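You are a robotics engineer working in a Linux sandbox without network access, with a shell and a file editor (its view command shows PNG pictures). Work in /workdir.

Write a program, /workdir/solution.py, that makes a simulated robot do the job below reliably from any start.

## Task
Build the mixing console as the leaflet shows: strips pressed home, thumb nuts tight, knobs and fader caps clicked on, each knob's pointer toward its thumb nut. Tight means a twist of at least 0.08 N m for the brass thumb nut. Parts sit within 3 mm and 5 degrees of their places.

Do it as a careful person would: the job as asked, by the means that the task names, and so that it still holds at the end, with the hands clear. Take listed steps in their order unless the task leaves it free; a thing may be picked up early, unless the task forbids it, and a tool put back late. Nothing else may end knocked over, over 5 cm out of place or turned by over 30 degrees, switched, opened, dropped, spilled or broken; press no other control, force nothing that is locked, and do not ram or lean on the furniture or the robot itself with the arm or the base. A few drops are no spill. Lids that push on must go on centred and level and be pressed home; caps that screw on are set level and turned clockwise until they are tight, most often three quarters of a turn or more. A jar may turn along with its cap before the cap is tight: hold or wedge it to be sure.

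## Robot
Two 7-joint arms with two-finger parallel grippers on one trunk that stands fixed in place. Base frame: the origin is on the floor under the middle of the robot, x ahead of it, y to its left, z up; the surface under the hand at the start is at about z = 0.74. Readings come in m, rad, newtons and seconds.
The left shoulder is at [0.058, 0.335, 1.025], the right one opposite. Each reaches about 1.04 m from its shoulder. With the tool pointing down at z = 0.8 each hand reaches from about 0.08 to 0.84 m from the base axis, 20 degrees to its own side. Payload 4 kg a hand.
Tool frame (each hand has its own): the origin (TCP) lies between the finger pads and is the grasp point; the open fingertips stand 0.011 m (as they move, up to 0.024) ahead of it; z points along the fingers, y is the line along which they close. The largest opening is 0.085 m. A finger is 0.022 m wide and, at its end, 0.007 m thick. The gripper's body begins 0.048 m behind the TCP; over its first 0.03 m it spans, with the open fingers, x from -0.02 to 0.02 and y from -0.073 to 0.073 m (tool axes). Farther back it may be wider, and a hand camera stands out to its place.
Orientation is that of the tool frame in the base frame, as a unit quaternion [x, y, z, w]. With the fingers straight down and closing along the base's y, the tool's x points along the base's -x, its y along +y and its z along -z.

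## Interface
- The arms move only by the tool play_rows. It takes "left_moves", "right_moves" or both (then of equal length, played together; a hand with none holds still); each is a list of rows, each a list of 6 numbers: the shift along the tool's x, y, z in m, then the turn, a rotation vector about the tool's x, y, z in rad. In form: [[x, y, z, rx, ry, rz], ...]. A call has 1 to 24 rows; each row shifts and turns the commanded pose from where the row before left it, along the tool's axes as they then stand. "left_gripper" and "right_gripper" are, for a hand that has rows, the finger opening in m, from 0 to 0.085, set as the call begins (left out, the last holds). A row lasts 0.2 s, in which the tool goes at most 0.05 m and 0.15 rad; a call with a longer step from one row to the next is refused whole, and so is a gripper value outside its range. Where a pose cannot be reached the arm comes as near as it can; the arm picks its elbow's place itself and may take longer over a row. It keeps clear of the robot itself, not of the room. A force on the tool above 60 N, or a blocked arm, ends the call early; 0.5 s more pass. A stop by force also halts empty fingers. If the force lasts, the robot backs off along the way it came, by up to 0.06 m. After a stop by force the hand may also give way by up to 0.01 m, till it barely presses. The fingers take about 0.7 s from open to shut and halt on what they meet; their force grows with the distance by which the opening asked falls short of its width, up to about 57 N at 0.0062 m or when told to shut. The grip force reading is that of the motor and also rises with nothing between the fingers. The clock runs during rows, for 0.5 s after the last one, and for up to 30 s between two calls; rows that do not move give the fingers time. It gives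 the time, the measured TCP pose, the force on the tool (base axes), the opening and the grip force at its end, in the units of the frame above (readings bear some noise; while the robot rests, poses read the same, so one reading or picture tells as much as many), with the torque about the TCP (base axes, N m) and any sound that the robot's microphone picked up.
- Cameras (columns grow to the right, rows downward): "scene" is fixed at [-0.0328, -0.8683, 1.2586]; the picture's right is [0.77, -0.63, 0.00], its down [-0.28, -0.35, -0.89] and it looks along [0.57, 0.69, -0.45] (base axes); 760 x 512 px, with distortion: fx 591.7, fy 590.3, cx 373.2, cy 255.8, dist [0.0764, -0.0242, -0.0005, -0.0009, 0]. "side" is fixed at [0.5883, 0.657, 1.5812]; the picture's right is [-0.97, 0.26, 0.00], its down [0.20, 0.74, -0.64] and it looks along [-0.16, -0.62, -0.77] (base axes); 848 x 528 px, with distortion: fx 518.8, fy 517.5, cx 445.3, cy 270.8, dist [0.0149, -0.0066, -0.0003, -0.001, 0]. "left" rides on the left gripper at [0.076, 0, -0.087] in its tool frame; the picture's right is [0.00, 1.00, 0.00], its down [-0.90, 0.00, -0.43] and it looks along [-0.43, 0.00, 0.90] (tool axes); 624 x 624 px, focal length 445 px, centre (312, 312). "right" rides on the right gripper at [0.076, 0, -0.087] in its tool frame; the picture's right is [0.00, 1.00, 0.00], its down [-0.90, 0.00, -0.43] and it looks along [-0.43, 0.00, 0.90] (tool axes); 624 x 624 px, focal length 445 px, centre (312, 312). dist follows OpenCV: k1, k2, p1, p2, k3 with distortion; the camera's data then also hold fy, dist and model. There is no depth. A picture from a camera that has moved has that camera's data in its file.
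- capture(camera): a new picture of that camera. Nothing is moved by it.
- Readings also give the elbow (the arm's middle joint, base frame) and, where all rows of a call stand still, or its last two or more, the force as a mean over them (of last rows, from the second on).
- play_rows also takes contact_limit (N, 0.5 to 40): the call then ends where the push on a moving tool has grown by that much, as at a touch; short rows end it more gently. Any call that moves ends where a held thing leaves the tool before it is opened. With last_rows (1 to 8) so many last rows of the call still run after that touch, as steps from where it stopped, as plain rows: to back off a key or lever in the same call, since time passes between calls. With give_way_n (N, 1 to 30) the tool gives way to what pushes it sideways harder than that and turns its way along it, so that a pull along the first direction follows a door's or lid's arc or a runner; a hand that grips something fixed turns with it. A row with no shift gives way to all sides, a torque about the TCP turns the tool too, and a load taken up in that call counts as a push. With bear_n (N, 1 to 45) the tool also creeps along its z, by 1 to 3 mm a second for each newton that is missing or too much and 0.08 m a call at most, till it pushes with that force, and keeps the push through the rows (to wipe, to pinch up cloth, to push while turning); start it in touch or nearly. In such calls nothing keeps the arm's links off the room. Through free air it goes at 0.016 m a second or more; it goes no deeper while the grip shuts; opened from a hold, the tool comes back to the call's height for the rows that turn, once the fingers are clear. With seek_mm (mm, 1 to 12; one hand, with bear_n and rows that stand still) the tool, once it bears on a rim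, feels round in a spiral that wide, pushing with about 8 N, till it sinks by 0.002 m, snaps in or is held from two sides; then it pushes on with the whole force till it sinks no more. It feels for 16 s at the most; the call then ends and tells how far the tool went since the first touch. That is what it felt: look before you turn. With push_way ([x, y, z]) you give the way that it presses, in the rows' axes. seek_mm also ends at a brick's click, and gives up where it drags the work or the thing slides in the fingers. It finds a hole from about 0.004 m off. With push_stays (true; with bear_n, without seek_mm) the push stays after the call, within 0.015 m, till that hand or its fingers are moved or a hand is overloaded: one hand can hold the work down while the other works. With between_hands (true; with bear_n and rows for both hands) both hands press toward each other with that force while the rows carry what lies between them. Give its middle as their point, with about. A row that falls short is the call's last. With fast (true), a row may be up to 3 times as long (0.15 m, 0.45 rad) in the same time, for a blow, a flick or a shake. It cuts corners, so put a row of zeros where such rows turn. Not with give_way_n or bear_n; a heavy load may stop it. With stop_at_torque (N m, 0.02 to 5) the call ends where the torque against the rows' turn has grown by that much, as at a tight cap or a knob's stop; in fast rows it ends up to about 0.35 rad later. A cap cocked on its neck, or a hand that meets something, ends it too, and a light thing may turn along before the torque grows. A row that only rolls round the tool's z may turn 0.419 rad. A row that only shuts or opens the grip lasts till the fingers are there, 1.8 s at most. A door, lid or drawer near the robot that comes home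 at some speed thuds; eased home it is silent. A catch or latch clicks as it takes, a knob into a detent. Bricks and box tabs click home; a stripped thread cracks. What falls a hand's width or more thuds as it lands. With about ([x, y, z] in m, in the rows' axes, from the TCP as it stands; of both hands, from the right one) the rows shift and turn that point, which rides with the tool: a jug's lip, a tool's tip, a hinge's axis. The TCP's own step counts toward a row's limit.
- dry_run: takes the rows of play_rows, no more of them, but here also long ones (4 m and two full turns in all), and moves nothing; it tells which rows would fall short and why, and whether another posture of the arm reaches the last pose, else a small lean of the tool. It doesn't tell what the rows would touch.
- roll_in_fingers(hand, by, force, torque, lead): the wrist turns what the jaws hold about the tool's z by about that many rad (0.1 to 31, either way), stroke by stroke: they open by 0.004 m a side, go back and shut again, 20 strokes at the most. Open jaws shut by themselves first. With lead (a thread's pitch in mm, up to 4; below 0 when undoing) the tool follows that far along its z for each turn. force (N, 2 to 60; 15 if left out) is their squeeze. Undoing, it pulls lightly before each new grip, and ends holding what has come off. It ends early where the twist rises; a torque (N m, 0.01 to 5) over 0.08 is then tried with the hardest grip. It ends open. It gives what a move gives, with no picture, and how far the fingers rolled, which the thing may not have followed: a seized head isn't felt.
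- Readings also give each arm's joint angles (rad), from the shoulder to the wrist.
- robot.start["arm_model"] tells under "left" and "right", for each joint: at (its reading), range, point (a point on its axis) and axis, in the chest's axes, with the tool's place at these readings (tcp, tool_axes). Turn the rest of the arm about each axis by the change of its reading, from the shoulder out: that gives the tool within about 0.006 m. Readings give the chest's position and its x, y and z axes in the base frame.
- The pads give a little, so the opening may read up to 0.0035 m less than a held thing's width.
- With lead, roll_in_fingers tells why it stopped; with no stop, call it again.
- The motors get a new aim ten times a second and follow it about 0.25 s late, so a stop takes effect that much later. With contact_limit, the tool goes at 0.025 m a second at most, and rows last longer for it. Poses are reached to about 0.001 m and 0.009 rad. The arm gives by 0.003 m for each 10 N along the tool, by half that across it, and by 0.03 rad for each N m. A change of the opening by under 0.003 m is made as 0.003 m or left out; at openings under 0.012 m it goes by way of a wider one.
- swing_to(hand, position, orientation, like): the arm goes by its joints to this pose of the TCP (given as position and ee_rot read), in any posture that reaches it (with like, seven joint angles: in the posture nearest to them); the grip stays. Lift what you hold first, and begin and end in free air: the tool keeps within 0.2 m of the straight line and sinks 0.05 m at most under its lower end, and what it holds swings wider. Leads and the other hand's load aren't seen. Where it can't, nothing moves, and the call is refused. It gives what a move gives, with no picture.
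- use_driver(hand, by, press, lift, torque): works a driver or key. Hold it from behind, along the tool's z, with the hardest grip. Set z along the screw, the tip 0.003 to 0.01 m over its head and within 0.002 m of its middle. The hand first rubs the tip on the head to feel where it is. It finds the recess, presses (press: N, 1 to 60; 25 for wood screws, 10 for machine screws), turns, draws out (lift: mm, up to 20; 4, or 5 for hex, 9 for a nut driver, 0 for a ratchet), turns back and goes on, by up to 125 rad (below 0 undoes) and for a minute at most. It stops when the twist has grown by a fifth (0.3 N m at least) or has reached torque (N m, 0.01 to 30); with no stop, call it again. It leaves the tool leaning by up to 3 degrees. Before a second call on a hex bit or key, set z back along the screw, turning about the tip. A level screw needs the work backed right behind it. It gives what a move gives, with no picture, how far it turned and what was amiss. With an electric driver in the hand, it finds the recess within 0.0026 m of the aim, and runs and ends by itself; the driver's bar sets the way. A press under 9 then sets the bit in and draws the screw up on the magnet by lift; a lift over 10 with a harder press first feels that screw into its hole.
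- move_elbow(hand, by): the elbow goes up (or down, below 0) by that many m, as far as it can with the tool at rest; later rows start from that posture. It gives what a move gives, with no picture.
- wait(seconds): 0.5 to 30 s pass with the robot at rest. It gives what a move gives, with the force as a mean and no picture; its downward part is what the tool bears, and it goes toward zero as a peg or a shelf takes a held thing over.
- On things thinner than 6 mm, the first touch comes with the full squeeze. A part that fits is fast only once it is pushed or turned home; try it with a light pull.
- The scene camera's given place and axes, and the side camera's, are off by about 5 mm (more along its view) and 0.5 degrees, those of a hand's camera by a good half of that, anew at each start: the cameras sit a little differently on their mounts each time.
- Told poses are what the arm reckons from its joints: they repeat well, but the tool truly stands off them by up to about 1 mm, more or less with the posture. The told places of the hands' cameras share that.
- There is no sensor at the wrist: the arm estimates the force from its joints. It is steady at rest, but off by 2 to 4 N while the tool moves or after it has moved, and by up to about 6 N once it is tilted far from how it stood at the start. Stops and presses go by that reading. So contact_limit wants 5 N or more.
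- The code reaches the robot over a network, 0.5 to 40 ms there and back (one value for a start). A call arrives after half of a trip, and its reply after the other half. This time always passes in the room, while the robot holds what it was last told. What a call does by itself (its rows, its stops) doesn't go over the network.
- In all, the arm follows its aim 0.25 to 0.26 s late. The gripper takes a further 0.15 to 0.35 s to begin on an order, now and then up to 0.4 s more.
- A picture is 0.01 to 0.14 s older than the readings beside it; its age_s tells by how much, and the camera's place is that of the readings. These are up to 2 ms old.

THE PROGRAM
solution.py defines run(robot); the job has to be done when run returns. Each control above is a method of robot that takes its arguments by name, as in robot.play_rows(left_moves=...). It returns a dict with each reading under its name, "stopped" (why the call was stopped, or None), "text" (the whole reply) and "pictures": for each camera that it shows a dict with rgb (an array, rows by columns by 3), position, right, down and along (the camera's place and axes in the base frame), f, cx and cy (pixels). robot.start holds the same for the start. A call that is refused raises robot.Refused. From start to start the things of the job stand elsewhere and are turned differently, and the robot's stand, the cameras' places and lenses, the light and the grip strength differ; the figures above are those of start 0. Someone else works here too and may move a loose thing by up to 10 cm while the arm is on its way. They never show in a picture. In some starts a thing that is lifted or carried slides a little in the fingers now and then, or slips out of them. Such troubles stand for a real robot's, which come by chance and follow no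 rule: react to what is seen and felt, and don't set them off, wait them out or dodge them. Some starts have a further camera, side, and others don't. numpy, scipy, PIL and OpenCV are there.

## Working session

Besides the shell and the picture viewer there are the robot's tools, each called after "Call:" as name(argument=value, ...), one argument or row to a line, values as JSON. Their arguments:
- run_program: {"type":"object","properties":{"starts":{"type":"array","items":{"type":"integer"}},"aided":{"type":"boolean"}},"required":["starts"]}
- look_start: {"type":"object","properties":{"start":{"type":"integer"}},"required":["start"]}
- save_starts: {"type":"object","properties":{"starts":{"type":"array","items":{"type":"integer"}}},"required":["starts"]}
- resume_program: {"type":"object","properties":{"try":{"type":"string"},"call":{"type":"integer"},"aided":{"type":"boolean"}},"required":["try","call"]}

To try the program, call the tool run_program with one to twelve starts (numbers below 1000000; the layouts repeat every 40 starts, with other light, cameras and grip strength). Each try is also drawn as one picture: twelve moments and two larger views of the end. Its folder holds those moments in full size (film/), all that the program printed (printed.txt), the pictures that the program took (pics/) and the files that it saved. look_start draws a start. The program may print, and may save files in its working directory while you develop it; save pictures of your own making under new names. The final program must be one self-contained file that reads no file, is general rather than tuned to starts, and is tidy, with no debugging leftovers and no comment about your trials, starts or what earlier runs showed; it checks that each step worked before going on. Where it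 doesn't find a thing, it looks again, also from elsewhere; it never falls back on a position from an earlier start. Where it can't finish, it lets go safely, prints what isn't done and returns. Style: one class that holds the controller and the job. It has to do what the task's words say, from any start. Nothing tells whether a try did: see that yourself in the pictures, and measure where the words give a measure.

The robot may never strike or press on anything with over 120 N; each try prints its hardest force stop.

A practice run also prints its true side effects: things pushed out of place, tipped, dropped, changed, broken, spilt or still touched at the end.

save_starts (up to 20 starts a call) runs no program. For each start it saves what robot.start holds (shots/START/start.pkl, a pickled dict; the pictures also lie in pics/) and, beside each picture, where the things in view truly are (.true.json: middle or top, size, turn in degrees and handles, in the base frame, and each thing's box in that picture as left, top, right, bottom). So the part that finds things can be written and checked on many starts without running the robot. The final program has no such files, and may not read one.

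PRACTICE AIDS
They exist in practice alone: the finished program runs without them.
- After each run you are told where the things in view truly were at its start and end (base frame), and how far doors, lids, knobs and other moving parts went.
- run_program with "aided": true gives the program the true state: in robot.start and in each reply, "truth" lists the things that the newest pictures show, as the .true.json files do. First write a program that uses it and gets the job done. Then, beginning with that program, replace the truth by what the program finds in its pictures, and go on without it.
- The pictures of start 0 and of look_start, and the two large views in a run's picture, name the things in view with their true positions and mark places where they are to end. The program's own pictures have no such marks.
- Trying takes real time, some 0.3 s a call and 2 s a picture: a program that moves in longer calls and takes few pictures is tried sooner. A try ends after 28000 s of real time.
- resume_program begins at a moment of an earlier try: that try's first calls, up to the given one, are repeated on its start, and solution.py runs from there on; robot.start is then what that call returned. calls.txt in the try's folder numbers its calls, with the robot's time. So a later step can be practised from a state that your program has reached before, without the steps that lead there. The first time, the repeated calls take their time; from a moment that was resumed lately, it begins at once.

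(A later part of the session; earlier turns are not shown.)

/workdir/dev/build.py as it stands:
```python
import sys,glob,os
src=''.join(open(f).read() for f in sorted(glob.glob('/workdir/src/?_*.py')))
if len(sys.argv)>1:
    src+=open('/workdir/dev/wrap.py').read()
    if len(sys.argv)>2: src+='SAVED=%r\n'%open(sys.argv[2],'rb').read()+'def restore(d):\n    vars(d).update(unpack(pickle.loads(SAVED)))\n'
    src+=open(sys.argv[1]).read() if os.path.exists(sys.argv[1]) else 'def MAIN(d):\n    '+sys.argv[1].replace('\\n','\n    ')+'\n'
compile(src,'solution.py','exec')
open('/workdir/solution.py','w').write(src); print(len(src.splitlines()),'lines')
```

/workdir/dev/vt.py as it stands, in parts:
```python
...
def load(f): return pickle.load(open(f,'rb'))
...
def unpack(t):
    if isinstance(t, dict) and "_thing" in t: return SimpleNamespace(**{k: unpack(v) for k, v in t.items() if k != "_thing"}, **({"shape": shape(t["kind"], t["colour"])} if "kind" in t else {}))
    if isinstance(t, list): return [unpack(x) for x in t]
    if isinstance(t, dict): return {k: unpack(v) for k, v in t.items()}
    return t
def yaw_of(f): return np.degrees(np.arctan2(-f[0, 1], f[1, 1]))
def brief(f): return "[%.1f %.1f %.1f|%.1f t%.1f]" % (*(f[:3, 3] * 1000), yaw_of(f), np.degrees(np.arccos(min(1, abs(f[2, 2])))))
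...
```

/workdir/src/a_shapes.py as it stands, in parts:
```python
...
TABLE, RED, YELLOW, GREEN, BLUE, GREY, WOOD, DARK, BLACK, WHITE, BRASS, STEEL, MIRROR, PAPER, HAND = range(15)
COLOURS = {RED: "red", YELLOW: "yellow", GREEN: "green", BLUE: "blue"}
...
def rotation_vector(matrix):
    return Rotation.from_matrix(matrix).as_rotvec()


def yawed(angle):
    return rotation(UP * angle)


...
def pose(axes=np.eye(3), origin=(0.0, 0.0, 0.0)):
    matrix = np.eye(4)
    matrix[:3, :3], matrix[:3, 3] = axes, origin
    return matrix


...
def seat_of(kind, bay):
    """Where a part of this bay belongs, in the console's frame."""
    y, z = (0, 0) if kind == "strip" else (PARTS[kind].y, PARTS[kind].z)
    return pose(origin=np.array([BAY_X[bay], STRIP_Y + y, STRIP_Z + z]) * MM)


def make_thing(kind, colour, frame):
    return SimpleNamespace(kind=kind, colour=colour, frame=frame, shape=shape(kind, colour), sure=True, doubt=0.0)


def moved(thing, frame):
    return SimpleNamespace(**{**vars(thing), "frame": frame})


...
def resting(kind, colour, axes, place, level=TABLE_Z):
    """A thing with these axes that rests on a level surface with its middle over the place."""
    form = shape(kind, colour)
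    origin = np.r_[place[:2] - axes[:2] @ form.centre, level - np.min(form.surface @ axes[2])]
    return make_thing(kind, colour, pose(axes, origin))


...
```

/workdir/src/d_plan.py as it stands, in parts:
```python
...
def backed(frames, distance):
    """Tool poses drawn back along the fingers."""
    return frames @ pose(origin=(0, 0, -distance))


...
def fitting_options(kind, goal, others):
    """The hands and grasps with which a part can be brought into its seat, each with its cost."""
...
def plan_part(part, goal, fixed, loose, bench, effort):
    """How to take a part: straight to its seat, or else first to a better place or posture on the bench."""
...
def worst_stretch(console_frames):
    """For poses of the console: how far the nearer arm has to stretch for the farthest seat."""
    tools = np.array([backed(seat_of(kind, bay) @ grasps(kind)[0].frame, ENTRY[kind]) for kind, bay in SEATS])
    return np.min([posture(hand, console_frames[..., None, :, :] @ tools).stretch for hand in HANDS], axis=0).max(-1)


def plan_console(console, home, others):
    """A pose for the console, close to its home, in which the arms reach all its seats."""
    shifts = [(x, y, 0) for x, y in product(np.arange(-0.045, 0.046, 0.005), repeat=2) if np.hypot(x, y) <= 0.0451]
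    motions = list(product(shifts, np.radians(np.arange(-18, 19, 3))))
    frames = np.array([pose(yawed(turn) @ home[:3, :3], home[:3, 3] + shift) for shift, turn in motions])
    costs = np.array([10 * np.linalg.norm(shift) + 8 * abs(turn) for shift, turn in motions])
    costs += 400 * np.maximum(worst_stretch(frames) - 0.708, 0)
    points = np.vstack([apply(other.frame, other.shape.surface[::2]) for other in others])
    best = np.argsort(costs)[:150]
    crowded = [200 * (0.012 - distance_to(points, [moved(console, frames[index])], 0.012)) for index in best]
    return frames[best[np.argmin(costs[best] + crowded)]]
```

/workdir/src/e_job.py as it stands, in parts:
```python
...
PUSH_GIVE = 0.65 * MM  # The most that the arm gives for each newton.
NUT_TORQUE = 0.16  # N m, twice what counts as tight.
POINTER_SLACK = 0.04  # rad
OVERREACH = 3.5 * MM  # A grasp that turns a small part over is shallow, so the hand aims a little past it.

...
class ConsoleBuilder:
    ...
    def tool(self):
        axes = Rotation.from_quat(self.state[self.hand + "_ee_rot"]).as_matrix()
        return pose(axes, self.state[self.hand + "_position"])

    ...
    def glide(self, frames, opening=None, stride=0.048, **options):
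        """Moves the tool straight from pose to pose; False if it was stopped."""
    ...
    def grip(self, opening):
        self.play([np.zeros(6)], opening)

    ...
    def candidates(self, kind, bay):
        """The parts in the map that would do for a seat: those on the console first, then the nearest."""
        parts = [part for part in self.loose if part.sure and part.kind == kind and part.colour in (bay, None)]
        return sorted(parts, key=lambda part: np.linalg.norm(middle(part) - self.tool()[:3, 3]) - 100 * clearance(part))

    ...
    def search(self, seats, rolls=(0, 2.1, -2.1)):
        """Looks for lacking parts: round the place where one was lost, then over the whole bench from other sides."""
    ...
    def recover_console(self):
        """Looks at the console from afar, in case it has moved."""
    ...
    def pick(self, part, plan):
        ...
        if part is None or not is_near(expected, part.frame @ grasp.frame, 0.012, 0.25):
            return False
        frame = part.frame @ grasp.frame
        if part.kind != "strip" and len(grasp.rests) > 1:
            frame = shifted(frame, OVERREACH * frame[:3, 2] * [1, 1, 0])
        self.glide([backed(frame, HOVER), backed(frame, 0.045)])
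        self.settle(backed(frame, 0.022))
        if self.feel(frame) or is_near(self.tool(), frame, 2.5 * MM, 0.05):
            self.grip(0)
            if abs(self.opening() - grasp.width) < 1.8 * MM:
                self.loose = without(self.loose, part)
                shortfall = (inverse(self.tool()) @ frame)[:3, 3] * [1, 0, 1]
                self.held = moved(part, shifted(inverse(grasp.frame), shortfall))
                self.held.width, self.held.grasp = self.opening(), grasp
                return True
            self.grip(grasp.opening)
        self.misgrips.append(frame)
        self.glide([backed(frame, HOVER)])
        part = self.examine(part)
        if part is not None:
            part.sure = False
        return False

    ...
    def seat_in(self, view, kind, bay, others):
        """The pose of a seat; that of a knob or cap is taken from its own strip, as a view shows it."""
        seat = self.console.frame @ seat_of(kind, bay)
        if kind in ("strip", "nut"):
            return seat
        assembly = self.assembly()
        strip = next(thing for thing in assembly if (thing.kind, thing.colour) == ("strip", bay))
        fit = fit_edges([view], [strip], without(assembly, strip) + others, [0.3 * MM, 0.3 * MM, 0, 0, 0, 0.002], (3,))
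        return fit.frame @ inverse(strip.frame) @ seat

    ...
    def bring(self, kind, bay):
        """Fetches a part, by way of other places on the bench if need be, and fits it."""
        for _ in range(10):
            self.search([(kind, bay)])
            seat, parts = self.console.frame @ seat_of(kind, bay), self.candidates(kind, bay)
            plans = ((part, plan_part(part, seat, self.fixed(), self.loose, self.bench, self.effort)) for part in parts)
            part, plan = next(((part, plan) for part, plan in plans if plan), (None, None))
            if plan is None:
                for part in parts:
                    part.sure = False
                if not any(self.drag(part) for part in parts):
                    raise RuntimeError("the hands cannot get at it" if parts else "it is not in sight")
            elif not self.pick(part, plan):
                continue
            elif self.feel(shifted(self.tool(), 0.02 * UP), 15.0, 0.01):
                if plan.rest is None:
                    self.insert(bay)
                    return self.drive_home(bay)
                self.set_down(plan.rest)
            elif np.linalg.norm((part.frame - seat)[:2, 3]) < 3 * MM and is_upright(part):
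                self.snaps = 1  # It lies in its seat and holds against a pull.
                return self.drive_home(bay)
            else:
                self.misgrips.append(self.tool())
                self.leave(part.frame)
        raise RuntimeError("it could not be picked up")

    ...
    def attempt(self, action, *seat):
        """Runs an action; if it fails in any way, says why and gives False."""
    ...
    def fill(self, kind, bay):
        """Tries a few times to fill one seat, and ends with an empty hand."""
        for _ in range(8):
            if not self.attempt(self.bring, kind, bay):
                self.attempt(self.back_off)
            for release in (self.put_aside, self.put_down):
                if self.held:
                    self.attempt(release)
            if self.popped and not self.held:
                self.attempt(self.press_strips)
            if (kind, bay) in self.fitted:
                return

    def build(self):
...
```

```bash
cd /workdir && cat > dev/t33.py <<'EOF'
exec(open('/workdir/dev/vt.py').read())
for yaw,cx,cy in [(-82,0.623,-0.095),(-82.4,0.6235,-0.0955),(-82.4,0.6225,-0.0945),(-81.6,0.6235,-0.0955)]:
    con=make_thing('console',None,pose(yawed(np.radians(yaw)),(cx,cy,0.74)))
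    fixed=[con]+[make_thing('strip',c,con.frame@seat_of('strip',c)) for c in COLOURS]
    print('stretch',worst_stretch(con.frame))
    for bay in COLOURS:
        goal=con.frame@seat_of('nut',bay)
        f=fitting_options('nut',goal,fixed)
        print(bay,brief(goal),len(f),[(round(c,2),h,round(yaw_of(goal@g.frame))) for c,h,g in f[:4]],{h for c,h,g in f})
    goal=con.frame@seat_of('nut',RED)
    bench=np.array([[0.38,-0.65],[0.85,-0.65],[0.85,0.45],[0.38,0.45]])
    for pl in [(0.387,0.152),(0.45,0.15),(0.503,-0.644)]:
        nut=resting('nut',None,np.eye(3),np.array(pl)); t=time.time()
        p=plan_part(nut,goal,fixed,[nut],bench,lambda h,f:0)
        print(pl,p and (p.hand,p.rest is not None and brief(p.rest)),time.time()-t)
EOF
python3 dev/t33.py; cd runs/030_start1183; python3 - <<'EOF'
import glob,json,re
L=sorted((int(re.search(r'(\d+)_',f).group(1)),f) for f in glob.glob('pics/*.json') if 'left' in f or 'right' in f)
for n,f in L:
    if 195<n<420:
        d=json.load(open(f)); print(n,f[9:10],d['position'],d['along'])
EOF
```

```text
stretch 0.7265328844345235
1 [694.9 6.0 793.3|-82.0 t0.0] 0 [] set()
2 [700.7 -35.6 793.3|-82.0 t0.0] 42 [(np.float64(1.7), 'right', -172), (np.float64(1.73), 'right', -127), (np.float64(1.73), 'right', 143), (np.float64(1.75), 'right', -157)] {'right'}
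3 [706.6 -77.2 793.3|-82.0 t0.0] 42 [(np.float64(1.37), 'right', -172), (np.float64(1.39), 'right', -127), (np.float64(1.39), 'right', 143), (np.float64(1.42), 'right', -157)] {'right'}
4 [712.4 -118.8 793.3|-82.0 t0.0] 44 [(np.float64(1.3), 'right', -82), (np.float64(1.32), 'right', 98), (np.float64(1.34), 'right', -172), (np.float64(1.41), 'right', -127)] {'right'}
(0.387, 0.152) None 0.029915809631347656
(0.45, 0.15) None 0.029965877532958984
(0.503, -0.644) None 0.029794692993164062
stretch 0.728042658150316
1 [696.1 5.0 793.3|-82.4 t0.0] 0 [] set()
2 [701.7 -36.6 793.3|-82.4 t0.0] 42 [(np.float64(1.72), 'right', -172), (np.float64(1.74), 'right', -127), (np.float64(1.74), 'right', 143), (np.float64(1.77), 'right', -157)] {'right'}
3 [707.2 -78.3 793.3|-82.4 t0.0] 42 [(np.float64(1.37), 'right', -172), (np.float64(1.4), 'right', -127), (np.float64(1.4), 'right', 143), (np.float64(1.42), 'right', -157)] {'right'}
4 [712.8 -119.9 793.3|-82.4 t0.0] 42 [(np.float64(1.29), 'right', -82), (np.float64(1.32), 'right', 98), (np.float64(1.34), 'right', -172), (np.float64(1.41), 'right', -127)] {'right'}
(0.387, 0.152) None 0.03023815155029297
(0.45, 0.15) None 0.029660701751708984
(0.503, -0.644) None 0.029543161392211914
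stretch 0.7267130688923901
1 [695.1 6.0 793.3|-82.4 t0.0] 0 [] set()
2 [700.7 -35.6 793.3|-82.4 t0.0] 42 [(np.float64(1.7), 'right', -172), (np.float64(1.72), 'right', -127), (np.float64(1.72), 'right', 143), (np.float64(1.75), 'right', -157)] {'right'}
3 [706.2 -77.3 793.3|-82.4 t0.0] 42 [(np.float64(1.36), 'right', -172), (np.float64(1.38), 'right', -127), (np.float64(1.38), 'right', 143), (np.float64(1.41), 'right', -157)] {'right'}
4 [711.8 -118.9 793.3|-82.4 t0.0] 42 [(np.float64(1.28), 'right', -82), (np.float64(1.3), 'right', 98), (np.float64(1.33), 'right', -172), (np.float64(1.4), 'right', -127)] {'right'}
(0.387, 0.152) None 0.0312657356262207
(0.45, 0.15) None 0.03125762939453125
(0.503, -0.644) None 0.031052112579345703
stretch 0.7263518701865225
1 [694.7 6.0 793.3|-81.6 t0.0] 0 [] set()
2 [700.8 -35.6 793.3|-81.6 t0.0] 42 [(np.float64(1.71), 'right', -172), (np.float64(1.73), 'right', -127), (np.float64(1.73), 'right', 143), (np.float64(1.76), 'right', -157)] {'right'}
3 [707.0 -77.1 793.3|-81.6 t0.0] 42 [(np.float64(1.38), 'right', -172), (np.float64(1.4), 'right', -127), (np.float64(1.4), 'right', 143), (np.float64(1.43), 'right', -157)] {'right'}
4 [713.1 -118.7 793.3|-81.6 t0.0] 44 [(np.float64(1.31), 'right', -82), (np.float64(1.33), 'right', 98), (np.float64(1.35), 'right', -172), (np.float64(1.42), 'right', -127)] {'right'}
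(0.387, 0.152) None 0.030118703842163086
(0.45, 0.15) None 0.029505014419555664
(0.503, -0.644) None 0.029415130615234375
208 r [0.6902, -0.1239, 0.9508] [-0.4328, -0.0532, -0.9]
218 r [0.4204, 0.0739, 0.9345] [-0.1779, 0.3936, -0.9019]
220 r [0.433, 0.2052, 0.9341] [-0.2439, -0.3557, -0.9022]
222 r [0.3135, 0.1483, 0.9343] [0.4287, -0.0323, -0.9028]
226 l [0.7584, 0.2997, 0.9123] [0.4139, -0.4361, -0.7991]
228 l [0.8583, 0.2175, 0.9474] [-0.1399, 0.0231, -0.9899]
230 l [0.724, 0.1704, 0.9038] [0.6015, 0.2884, -0.745]
235 r [0.6233, -0.6076, 0.9328] [0.3266, 0.2776, -0.9035]
237 r [0.7525, -0.5841, 0.9351] [-0.4039, 0.1434, -0.9035]
239 r [0.6669, -0.4834, 0.9336] [0.0831, -0.422, -0.9028]
242 r [0.6383, -0.5363, 0.9334] [0.0371, -0.423, -0.9054]
244 r [0.7142, -0.644, 0.9332] [-0.3914, 0.1809, -0.9023]
246 r [0.5817, -0.6546, 0.9331] [0.3584, 0.2429, -0.9014]
255 r [0.5728, -0.6497, 0.9341] [0.3583, 0.2444, -0.901]
257 r [0.7046, -0.6396, 0.934] [-0.3892, 0.1831, -0.9028]
259 r [0.6292, -0.5286, 0.9339] [0.0382, -0.427, -0.9035]
262 r [0.3119, 0.1472, 0.9362] [0.4317, -0.0279, -0.9016]
264 r [0.434, 0.2043, 0.9327] [-0.2491, -0.3525, -0.902]
266 r [0.4227, 0.0727, 0.9347] [-0.1795, 0.3892, -0.9035]
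269 l [0.7226, 0.1702, 0.9007] [0.5959, 0.2869, -0.7501]
272 l [0.8763, 0.2154, 0.944] [-0.2349, 0.0381, -0.9713]
274 l [0.7588, 0.2976, 0.9146] [0.4177, -0.4347, -0.7978]
277 r [0.5725, -0.6492, 1.0872] [0.3577, 0.2434, -0.9016]
287 r [0.5641, -0.6445, 0.9327] [0.3549, 0.2463, -0.902]
289 r [0.6965, -0.6327, 0.9331] [-0.3931, 0.1813, -0.9014]
291 r [0.6191, -0.526, 0.9332] [0.0387, -0.4275, -0.9032]
293 r [0.3158, 0.1476, 0.9355] [0.4255, -0.0344, -0.9043]
296 r [0.4327, 0.2037, 0.9346] [-0.2439, -0.3485, -0.905]
298 r [0.4212, 0.0726, 0.9336] [-0.1816, 0.394, -0.901]
302 l [0.7242, 0.1717, 0.902] [0.5966, 0.2895, -0.7485]
304 l [0.8758, 0.2147, 0.9428] [-0.2392, 0.0403, -0.9702]
307 l [0.7583, 0.2993, 0.9128] [0.4149, -0.4409, -0.7959]
310 r [0.5633, -0.6453, 1.0864] [0.357, 0.2468, -0.9009]
319 r [0.554, -0.6403, 0.9338] [0.357, 0.2432, -0.9019]
321 r [0.6866, -0.6291, 0.9338] [-0.392, 0.179, -0.9024]
324 r [0.6109, -0.5214, 0.9345] [0.0389, -0.4271, -0.9034]
326 r [0.6669, -0.4825, 0.9343] [0.0836, -0.4205, -0.9035]
328 r [0.7524, -0.5841, 0.9316] [-0.4112, 0.1491, -0.8993]
330 r [0.6212, -0.6072, 0.9337] [0.3334, 0.2758, -0.9016]
332 r [0.4211, 0.0713, 0.9368] [-0.1809, 0.3909, -0.9025]
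334 r [0.4343, 0.2034, 0.9344] [-0.25, -0.3495, -0.903]
336 r [0.3135, 0.1472, 0.9334] [0.4309, -0.0296, -0.902]
343 l [0.759, 0.299, 0.9136] [0.42, -0.4317, -0.7983]
345 l [0.8763, 0.2158, 0.9448] [-0.2391, 0.0325, -0.9704]
347 l [0.7233, 0.1713, 0.9028] [0.6011, 0.2856, -0.7464]
356 l [0.3328, 0.0957, 0.9335] [0.3749, 0.206, -0.9039]
358 l [0.465, 0.0937, 0.9331] [-0.3671, 0.2195, -0.904]
360 l [0.3997, 0.2079, 0.9329] [-0.0068, -0.4309, -0.9024]
362 l [0.7586, 0.2999, 0.9139] [0.4165, -0.4331, -0.7993]
364 l [0.8573, 0.218, 0.9463] [-0.1427, 0.0241, -0.9895]
366 l [0.7236, 0.1713, 0.9046] [0.6041, 0.2847, -0.7443]
371 r [0.6228, -0.6068, 0.9333] [0.3287, 0.2788, -0.9023]
373 r [0.7525, -0.583, 0.9337] [-0.4014, 0.1466, -0.9041]
375 r [0.667, -0.4826, 0.9329] [0.0777, -0.4276, -0.9006]
377 r [0.6086, -0.521, 0.9334] [0.0447, -0.4216, -0.9057]
379 r [0.6859, -0.6296, 0.9332] [-0.3868, 0.1838, -0.9036]
381 r [0.5547, -0.6393, 0.9337] [0.3523, 0.2399, -0.9046]
389 r [0.5466, -0.6318, 0.9343] [0.3548, 0.244, -0.9025]
391 r [0.6798, -0.6216, 0.9341] [-0.3926, 0.184, -0.9011]
393 r [0.6024, -0.5125, 0.9339] [0.0385, -0.4296, -0.9022]
395 r [0.6675, -0.4827, 0.933] [0.076, -0.4236, -0.9026]
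397 r [0.7527, -0.5843, 0.9342] [-0.4006, 0.1485, -0.9042]
399 r [0.6222, -0.6079, 0.9339] [0.3302, 0.2768, -0.9024]
401 r [0.4229, 0.072, 0.9338] [-0.1794, 0.3938, -0.9016]
404 r [0.4338, 0.2033, 0.9347] [-0.2421, -0.3553, -0.9029]
406 r [0.3145, 0.1468, 0.9332] [0.4277, -0.0318, -0.9034]
409 l [0.7578, 0.2984, 0.9125] [0.4131, -0.4331, -0.8011]
411 l [0.877, 0.2148, 0.945] [-0.235, 0.0406, -0.9712]
413 l [0.7232, 0.1706, 0.9031] [0.6011, 0.2867, -0.746]
```

```bash
cd /workdir && ls -d runs/*_start23 runs/*_start103 runs/*_start14 runs/*_start20 runs/*_start35 runs/*_start37 runs/*_start237| tr '\n' ' '; echo; awk '/^survey/{p=1} p{print} /== bring/{exit}' runs/023_start23/log.txt | cut -c1-190; cat > dev/t34.py <<'EOF'
exec(open('/workdir/dev/vt.py').read())
for run in sorted(glob.glob('/workdir/runs/02[3-9]_start*')):
    try: M=SimpleNamespace(**unpack(load(run+'/map.pkl')))
    except Exception: continue
    w0=worst_stretch(M.console.frame)
    if w0<0.70: continue
    S=[SimpleNamespace(**unpack(load(f))) for f in sorted(glob.glob(run+'/s0*.pkl'))]
    g=plan_console(M.console,M.console.frame,M.loose)
    print(run[-12:],brief(M.console.frame),'%.4f'%w0,'plan',brief(g),'%.4f'%worst_stretch(g),'got',brief(S[0].console.frame),' '.join('%.4f'%worst_stretch(s.console.frame) for s in S[:9:2]+S[-1:]))
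EOF
python3 dev/t34.py
```

```text
runs/013_start23 runs/014_start23 runs/020_start14 runs/020_start23 runs/021_start14 runs/023_start20 runs/025_start20 runs/025_start35 runs/025_start37 runs/027_start103 runs/027_start237 runs/028_start237 runs/029_start237 
/023_start20 [632.8 -33.7 740.0|-88.3 t0.0] 0.7409 plan [592.8 -28.7 740.0|-88.3 t0.0] 0.7052 got [604.8 -33.8 739.5|-88.8 t0.0] 0.7168 0.7168 0.7161 0.7163 0.7164
/023_start25 [599.5 20.8 740.0|-91.8 t0.0] 0.7112 plan [594.5 20.8 740.0|-91.8 t0.0] 0.7068 got [599.5 20.8 740.0|-91.8 t0.0] 0.7112 0.7113 0.7111 0.7105 0.7105 0.7115
/025_start20 [632.9 -33.8 740.0|-88.3 t0.0] 0.7410 plan [597.9 -38.8 740.0|-82.3 t0.0] 0.7079 got [609.3 -39.8 739.8|-84.0 t0.0] 0.7169 0.7164 0.7166 0.7162 0.7165 0.7164
/025_start35 [619.1 5.7 740.0|-85.9 t0.0] 0.7291 plan [594.1 5.7 740.0|-85.9 t0.0] 0.7070 got [604.3 3.8 739.7|-86.1 t0.0] 0.7169 0.7170 0.7168 0.7169 0.7160 0.7168
/025_start37 [695.2 26.5 740.0|0.3 t0.0] 0.7603 plan [655.2 46.5 740.0|-2.7 t0.0] 0.7173 got [659.7 44.5 739.8|-2.6 t0.0] 0.7214 0.7217 0.7219 0.7224 0.7220 0.7221
028_start237 [695.0 27.0 740.0|0.4 t0.0] 0.7599 plan [655.0 47.0 740.0|-5.6 t0.0] 0.7162 got [658.7 43.6 739.0|-5.0 t0.0] 0.7208 0.7216 0.7219 0.7208 0.7223 0.7207
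029_start237 [694.7 27.1 740.0|0.3 t0.0] 0.7596 plan [654.7 47.1 740.0|-5.7 t0.0] 0.7159 got [659.4 44.5 738.9|-4.9 t0.0] 0.7210 0.7206 0.7197 0.7207 0.7222 0.7221awk: fatal: cannot open file `runs/023_start23/log.txt' for reading: No such file or directory
```

```bash
cd /workdir && python3 dev/build.py 'd.survey()\nprint(brief(d.console.frame), worst_stretch(d.console.frame), brief(plan_console(d.console, d.console.frame, d.loose)))\nd.draw_console_near()\nprint(brief(d.console.frame), worst_stretch(d.console.frame))\nfor c in COLOURS:\n    d.fill("strip", c); print(brief(d.console.frame), worst_stretch(d.console.frame))\nraise SystemError("dev")'
```

```text
2107 lines
```

Call:
run_program(
  starts=[1183],
  aided=true,
)

```text
start 1183: the program ran to its end; ended at 280 s after 180 calls; force stops 0; side effects: none; picture: runs/031_start1183/film.png
truly, at the start (base frame, m): console frame middle [0.655, -0.086, 0.772], turned -93.0 degrees; red channel strip middle [0.62, -0.349, 0.772], turned -91.0 degrees; yellow channel strip middle [0.603, 0.106, 0.772], turned -91.0 degrees; green channel strip middle [0.632, 0.22, 0.76], turned -93.0 degrees; blue channel strip middle [0.624, -0.284, 0.772], turned -93.0 degrees; brass thumb nut middle [0.681, -0.558, 0.747], turned 165.0 degrees; brass thumb nut middle [0.646, -0.611, 0.747], turned -54.0 degrees; brass thumb nut middle [0.387, 0.152, 0.747], turned -131.0 degrees; brass thumb nut middle [0.84, 0.221, 0.747], turned 117.0 degrees; large red knob middle [0.467, 0.079, 0.749], turned 120.0 degrees; large yellow knob middle [0.72, -0.511, 0.749], turned 46.0 degrees; large green knob middle [0.578, -0.423, 0.749], turned -155.0 degrees; large blue knob middle [0.689, 0.319,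 0.749], turned 118.0 degrees; small red knob middle [0.519, 0.35, 0.749], turned -52.0 degrees; small yellow knob middle [0.62, -0.514, 0.749], turned -104.0 degrees; small green knob middle [0.464, -0.252, 0.749], turned -171.0 degrees
truly, at the end (base frame, m): console frame middle [0.624, -0.097, 0.772], turned -82.0 degrees; red channel strip middle [0.619, -0.006, 0.783], turned -82.0 degrees; yellow channel strip middle [0.626, -0.048, 0.783], turned -81.0 degrees; green channel strip middle [0.632, -0.09, 0.783], turned -82.0 degrees; blue channel strip middle [0.638, -0.131, 0.783], turned -82.0 degrees; brass thumb nut middle [0.681, -0.558, 0.747], turned 165.0 degrees; brass thumb nut middle [0.646, -0.611, 0.747], turned -54.0 degrees; brass thumb nut middle [0.387, 0.152, 0.747], turned -131.0 degrees; brass thumb nut middle [0.84, 0.221, 0.747], turned 117.0 degrees; large red knob middle [0.467, 0.079, 0.749], turned 120.0 degrees; large yellow knob middle [0.72, -0.511, 0.749], turned 46.0 degrees; large green knob middle [0.578, -0.423, 0.749], turned -155.0 degrees; large blue knob middle [0.689, 0.319, 0.749], turned 118.0 degrees; small red knob middle [0.519, 0.35, 0.749], turned -52.0 degrees; small yellow knob middle [0.62, -0.514, 0.749], turned -104.0 degrees; small green knob middle [0.464, -0.252, 0.749], turned -171.0 degrees
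survey 20 t 46.5 real 91
[654.9 -86.4 740.0|-93.0 t0.0] 0.7727592653443448 [614.9 -96.4 740.0|-75.0 t0.0]
[624.6 -97.4 739.8|-81.7 t0.0] 0.7283752316340176
[623.7 -97.7 739.3|-81.8 t0.0] 0.7278382236422863
[623.8 -97.3 740.1|-81.8 t0.0] 0.72785580905429
[623.3 -97.5 740.6|-81.6 t0.0] 0.7271772557827278
[623.7 -97.5 741.0|-81.6 t0.0] 0.7276581889087931
Traceback (most recent call last):
  File "solution.py", line 2096, in run
    MAIN(d)
    ~~~~^^^
  File "solution.py", line 2107, in MAIN
    raise SystemError("dev")
SystemError: dev

t 279.9 real 321 calls 180
```

```bash
cd /workdir && awk '/^survey/{p=1} p{print} /== bring/{exit}' runs/031_start1183/log.txt | cut -c1-210; python3 - <<'EOF'
exec(open('/workdir/dev/vt.py').read())
M=SimpleNamespace(**unpack(load('/workdir/runs/031_start1183/map.pkl')))
print([(p.kind,p.colour,brief(p.frame)) for p in M.loose if np.linalg.norm(p.frame[:2,3]-M.console.frame[:2,3])<0.3]); print(brief(M.leaflet.frame))
g=plan_console(M.console,M.console.frame,M.loose); print(brief(g),worst_stretch(g))
S=SimpleNamespace(**unpack(load(sorted(glob.glob('/workdir/runs/031_start1183/s0*.pkl'))[0])))
for t in range(-18,30,3):
    print(t,' '.join('%.3f'%worst_stretch(pose(yawed(np.radians(t))@M.console.frame[:3,:3],M.console.frame[:3,3]+0.045*np.array([np.cos(a),np.sin(a),0]))) for a in np.radians(range(130,240,10))))
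EOF
```

```text
survey [654.9 -86.4 740.0|-93.0 t0.0] [804.0 -44.0 740.0|-93.0 t25.2] 20 {'left': (array([-0.1,  0. , -6.3]), array([ 6.2, -6.2,  2.9])), 'right': (array([-1.3,  0.9,  2.5]), array([ 0.6, -0.6,  2.6]))}
   c29 t81 r n15  [649.1 -101.8 871.2|177.0 t0.5] w22.3 [-1.8 -0.5 -0.4] q0.4,0.9,-0.0 r0.43/0.43 
   c30 PIC v015 draw_console_near
      fit console [-0.4 -0.   0.8 -0.  -0.  -0.3] 501 0.87
   c31 t82 r n2  [647.8 -100.8 822.5|176.9 t0.3] w22.3 [-0.9  0.4 -1.4] q0.4,1.0,-0.0 r0.43/0.43 
   c32 t83 r n1  [649.4 -101.5 823.5|177.0 t0.4] w22.3 [-2.8  0.9 -2.8] q0.4,1.0,-0.0 r0.43/0.42 
   c33 t84 r n1  [648.5 -100.7 823.2|177.0 t0.3] w22.3 [-3.  -0.2 -2.3] q0.4,1.0,-0.0 r0.43/0.43 
   c34 t85 r n6 L [648.4 -102.1 802.1|177.0 t0.4] w22.3 [-2.7  0.9 -1.8] q0.4,1.0,-0.0 r0.43/0.43 
   c35 t87 r n1  [648.6 -101.6 802.4|177.0 t0.4] w6.9 [-2.5  1.8 -1.9] q0.4,1.0,-0.0 r0.43/0.43 
   c36 t89 r n10  [620.7 -113.1 801.3|-166.8 t0.9] w9.2 [ 8.9  3.6 -1.5] q0.3,0.9,-0.1 r0.19/0.15 
   c37 t91 r n1  [620.1 -113.3 801.5|-168.3 t0.8] w22.3 [-2.7  0.2 -1.5] q0.3,0.9,-0.1 r0.21/0.17 
   c38 t92 r n2  [613.4 -112.1 852.6|-168.3 t0.8] w22.3 [-2.3  1.1 -1.6] q0.3,0.8,-0.1 r0.21/0.18 
   c39 t97 r n17  [615.1 -96.7 1052.6|82.9 t0.1] w85.1 [-2.9 -1.  -0.8] q0.5,0.8,0.4 r1.98/2.10 
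   c40 PIC v016 look_at
      fit console [-0.2  0.5 -0.3 -0.  -0.  -0.6] 897 0.99
   c41 t103 r n16  [623.6 -113.5 871.6|-172.3 t0.4] w21.6 [-3.7  2.2 -2.8] q0.3,0.8,-0.0 r0.26/0.24 
   c42 PIC v017 draw_console_near
      fit console [-0.9  0.2  0.8 -0.  -0.  -0.5] 498 0.86
   c43 t104 r n2  [622.4 -112.6 822.5|-172.3 t0.4] w21.6 [-2.3  0.5 -2.8] q0.3,0.9,-0.0 r0.26/0.24 
   c44 t104 r n1  [621.6 -112.4 823.3|-172.3 t0.3] w21.6 [-2.   0.8 -3.1] q0.3,0.9,-0.0 r0.26/0.25 
   c45 t105 r n1  [621.8 -113.4 822.2|-172.4 t0.3] w21.6 [-2.1  0.2 -2.9] q0.3,0.9,-0.0 r0.26/0.25 
   c46 t107 r n5 L [622.8 -112.8 802.9|-172.4 t0.5] w21.6 [-1.7 -0.1 -1.7] q0.3,0.9,-0.0 r0.26/0.23 
   c47 t108 r n1  [622.8 -113.1 802.8|-172.3 t0.5] w6.9 [-2.1 -0.8 -1.7] q0.3,0.9,-0.0 r0.26/0.23 
   c48 t109 r n3  [621.0 -113.0 802.8|-167.1 t0.9] w8.7 [10.5  1.4 -2. ] q0.3,0.9,-0.1 r0.19/0.16 
   c49 t111 r n1  [621.0 -113.1 802.8|-167.0 t0.9] w21.6 [-1.9  0.7 -0.9] q0.3,0.9,-0.1 r0.19/0.15 
   c50 t112 r n2  [613.0 -110.9 852.6|-164.9 t0.3] w21.6 [-0.7  0.8 -1.6] q0.3,0.8,-0.1 r0.16/0.13 
   c51 t117 r n17  [615.7 -97.5 1051.8|82.8 t0.3] w85.1 [-1.9  0.5 -2.5] q0.5,0.8,0.4 r1.97/2.10 
   c52 PIC v018 look_at
      fit console [-0.2  0.4 -0.3 -0.  -0.  -1.1] 897 1.00
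   c53 t122 r n16  [621.7 -113.4 871.0|-171.7 t0.0] w22.3 [-2.7  0.6 -0.9] q0.3,0.8,-0.0 r0.24/0.23 
   c54 PIC v019 draw_console_near
      fit console [-0.6  0.1  1.1 -0.  -0.  -0.6] 494 0.86
   c55 t123 r n2  [620.1 -112.6 822.3|-171.7 t0.1] w22.3 [-1.8 -0.7 -1. ] q0.3,0.9,-0.0 r0.25/0.23 
   c56 t124 r n1  [621.1 -112.2 822.6|-171.7 t0.0] w22.3 [-2.8 -1.1 -2. ] q0.3,0.9,-0.0 r0.25/0.23 
   c57 t125 r n1  [621.7 -113.3 822.6|-171.7 t0.0] w22.3 [-3.  -0.6 -1.1] q0.3,0.9,-0.0 r0.25/0.23 
   c58 t126 r n5 L [620.5 -112.6 803.3|-171.7 t0.0] w22.3 [-2.3  1.4 -0.3] q0.3,0.9,-0.0 r0.25/0.23 
   c59 t128 r n1  [620.6 -112.9 803.2|-171.7 t0.0] w6.9 [-2.1  0.7  0.1] q0.3,0.9,-0.0 r0.25/0.23 
   c60 t129 r n2  [620.2 -113.0 803.2|-167.4 t0.5] w8.7 [ 6.7  1.8 -0.2] q0.3,0.9,-0.1 r0.18/0.16 
   c61 t130 r n1  [620.2 -113.1 803.2|-167.4 t0.5] w21.6 [-1.3 -0.3 -0.5] q0.3,0.9,-0.1 r0.18/0.15 
   c62 t131 r n2  [614.3 -112.2 852.4|-164.9 t0.1] w21.6 [-1.  -0.7 -2.3] q0.3,0.8,-0.1 r0.15/0.12 
   c63 t136 r n17  [615.5 -96.1 1051.3|82.7 t0.2] w85.1 [-3.7  0.5 -1.2] q0.5,0.8,0.4 r1.98/2.10 
   c64 PIC v020 look_at
      fit console [-0.3  0.5 -0.2 -0.  -0.   0.5] 898 1.00
== bring strip red call 64 real 162
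[('strip', 1, '[620.1 -349.7 740.0|-91.0 t0.0]'), ('strip', 2, '[604.1 105.8 740.0|-91.7 t0.0]'), ('strip', 3, '[629.9 186.9 756.4|-93.1 t84.0]'), ('strip', 4, '[624.3 -284.9 740.0|-92.4 t0.0]'), ('large knob', 1, '[468.1 79.4 740.0|114.0 t0.0]'), ('small knob', 3, '[464.9 -251.0 740.0|-168.0 t0.0]'), ('cap', 2, '[742.9 117.3 740.0|8.1 t0.0]')]
[804.0 -44.0 740.0|-93.0 t25.2]
[614.9 -96.4 740.0|-75.0 t0.0] 0.70791833593702
-18 0.766 0.760 0.754 0.748 0.743 0.739 0.736 0.735 0.735 0.737 0.740
-15 0.761 0.759 0.754 0.747 0.742 0.739 0.736 0.735 0.735 0.737 0.740
-12 0.756 0.753 0.752 0.747 0.742 0.738 0.735 0.734 0.734 0.736 0.739
-9 0.750 0.748 0.747 0.746 0.741 0.737 0.734 0.733 0.733 0.735 0.737
-6 0.745 0.742 0.741 0.741 0.740 0.736 0.733 0.732 0.732 0.733 0.736
-3 0.742 0.736 0.735 0.735 0.737 0.735 0.732 0.730 0.730 0.732 0.734
0 0.742 0.735 0.729 0.729 0.731 0.733 0.730 0.729 0.728 0.730 0.732
3 0.742 0.734 0.728 0.723 0.725 0.728 0.728 0.727 0.726 0.728 0.730
6 0.741 0.734 0.727 0.721 0.719 0.722 0.726 0.724 0.724 0.725 0.728
9 0.737 0.734 0.727 0.721 0.715 0.715 0.720 0.722 0.721 0.722 0.725
12 0.732 0.730 0.726 0.720 0.715 0.710 0.713 0.718 0.718 0.720 0.722
15 0.728 0.725 0.724 0.719 0.713 0.709 0.707 0.712 0.715 0.716 0.719
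18 0.729 0.722 0.719 0.717 0.712 0.708 0.705 0.706 0.712 0.713 0.715
21 0.729 0.722 0.715 0.715 0.710 0.706 0.703 0.702 0.706 0.709 0.711
24 0.730 0.722 0.716 0.710 0.709 0.704 0.702 0.700 0.700 0.705 0.708
27 0.730 0.722 0.716 0.710 0.707 0.702 0.699 0.699 0.699 0.701 0.705
```

```bash
cd /workdir && python3 - <<'EOF'
s=open('src/e_job.py').read()
old='''                    self.grip(0)
                    self.glide([goal @ wall], stride=0.004)
                    self.console = moved(self.console, goal)
                    self.grip(0.022)
                self.glide([backed(self.tool(), 0.05)])
            self.recover_console()
'''
new='''                    self.haul(wall, goal)
                self.glide([backed(self.tool(), 0.05)])
            self.recover_console()

    def haul(self, wall, goal):
        """Grips the console by a wall and slides it to a pose, making up for what the arm and the fingers give."""
        turn = rotation_vector(goal[:3, :3] @ self.console.frame[:3, :3].T)[2]
        frame = goal @ wall
        self.grip(0)
        for _ in range(3):
            self.glide([pose(yawed(np.clip(turn, -GRIP_GIVE, GRIP_GIVE)) @ frame[:3, :3], frame[:3, 3])], stride=0.004)
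        self.console = moved(self.console, goal)
        self.grip(0.022)
'''
assert old in s
s=s.replace(old,new)
s=s.replace('''NUT_TORQUE = 0.16''','''GRIP_GIVE = 0.08  # rad by which the console lags behind the fingers that turn it.
NUT_TORQUE = 0.16''')
s=s.replace('''OVERREACH = 3.5''','''PATIENCE = 4500.0  # s after which nothing is tried any more.
OVERREACH = 3.5''')
old='''            self.search([(kind, bay)])
            seat, parts = self.console.frame @ seat_of(kind, bay), self.candidates(kind, bay)
'''
new='''            seat = self.console.frame @ seat_of(kind, bay)
            if not fitting_options(kind, seat, self.fixed()):
                raise RuntimeError("the hands cannot get at its seat")
            self.search([(kind, bay)])
            parts = self.candidates(kind, bay)
'''
assert old in s
s=s.replace(old,new)
old='''        for _ in range(8):
            if not self.attempt(self.bring, kind, bay):'''
new='''        for _ in range(8):
            if (kind, bay) in self.fitted or self.state["time_s"] > PATIENCE:
                return
            if not self.attempt(self.bring, kind, bay):'''
assert old in s
s=s.replace(old,new)
old='''                self.attempt(self.press_strips)
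            if (kind, bay) in self.fitted:
                return
'''
assert old in s
s=s.replace(old,'''                self.attempt(self.press_strips)
''')
open('src/e_job.py','w').write(s)
s=open('src/d_plan.py').read()
old="shifts = [(x, y, 0) for x, y in product(np.arange(-0.045, 0.046, 0.005), repeat=2) if np.hypot(x, y) <= 0.0451]"
new="shifts = [(x, y, 0) for x, y in product(np.arange(-0.04, 0.041, 0.005), repeat=2) if np.hypot(x, y) < 0.043]"
assert old in s
s=s.replace(old,new)
open('src/d_plan.py','w').write(s)
EOF
python3 dev/t34.py; python3 dev/build.py 'd.survey()\ng=plan_console(d.console, d.console.frame, d.loose)\nprint(brief(d.console.frame), "%.4f"%worst_stretch(d.console.frame), brief(g), "%.4f"%worst_stretch(g))\nd.draw_console_near()\nprint(brief(d.console.frame), "%.4f"%worst_stretch(d.console.frame))\nd.park()\nraise SystemExit("dev")'
```

```text
/023_start20 [632.8 -33.7 740.0|-88.3 t0.0] 0.7409 plan [592.8 -28.7 740.0|-88.3 t0.0] 0.7052 got [604.8 -33.8 739.5|-88.8 t0.0] 0.7168 0.7168 0.7161 0.7163 0.7164
/023_start25 [599.5 20.8 740.0|-91.8 t0.0] 0.7112 plan [594.5 20.8 740.0|-91.8 t0.0] 0.7068 got [599.5 20.8 740.0|-91.8 t0.0] 0.7112 0.7113 0.7111 0.7105 0.7105 0.7115
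/025_start20 [632.9 -33.8 740.0|-88.3 t0.0] 0.7410 plan [597.9 -38.8 740.0|-82.3 t0.0] 0.7079 got [609.3 -39.8 739.8|-84.0 t0.0] 0.7169 0.7164 0.7166 0.7162 0.7165 0.7164
/025_start35 [619.1 5.7 740.0|-85.9 t0.0] 0.7291 plan [594.1 5.7 740.0|-85.9 t0.0] 0.7070 got [604.3 3.8 739.7|-86.1 t0.0] 0.7169 0.7170 0.7168 0.7169 0.7160 0.7168
/025_start37 [695.2 26.5 740.0|0.3 t0.0] 0.7603 plan [655.2 41.5 740.0|0.3 t0.0] 0.7186 got [659.7 44.5 739.8|-2.6 t0.0] 0.7214 0.7217 0.7219 0.7224 0.7220 0.7221
028_start237 [695.0 27.0 740.0|0.4 t0.0] 0.7599 plan [655.0 42.0 740.0|0.4 t0.0] 0.7188 got [658.7 43.6 739.0|-5.0 t0.0] 0.7208 0.7216 0.7219 0.7208 0.7223 0.7207
029_start237 [694.7 27.1 740.0|0.3 t0.0] 0.7596 plan [654.7 42.1 740.0|0.3 t0.0] 0.7185 got [659.4 44.5 738.9|-4.9 t0.0] 0.7210 0.7206 0.7197 0.7207 0.7222 0.7221
2119 lines
```

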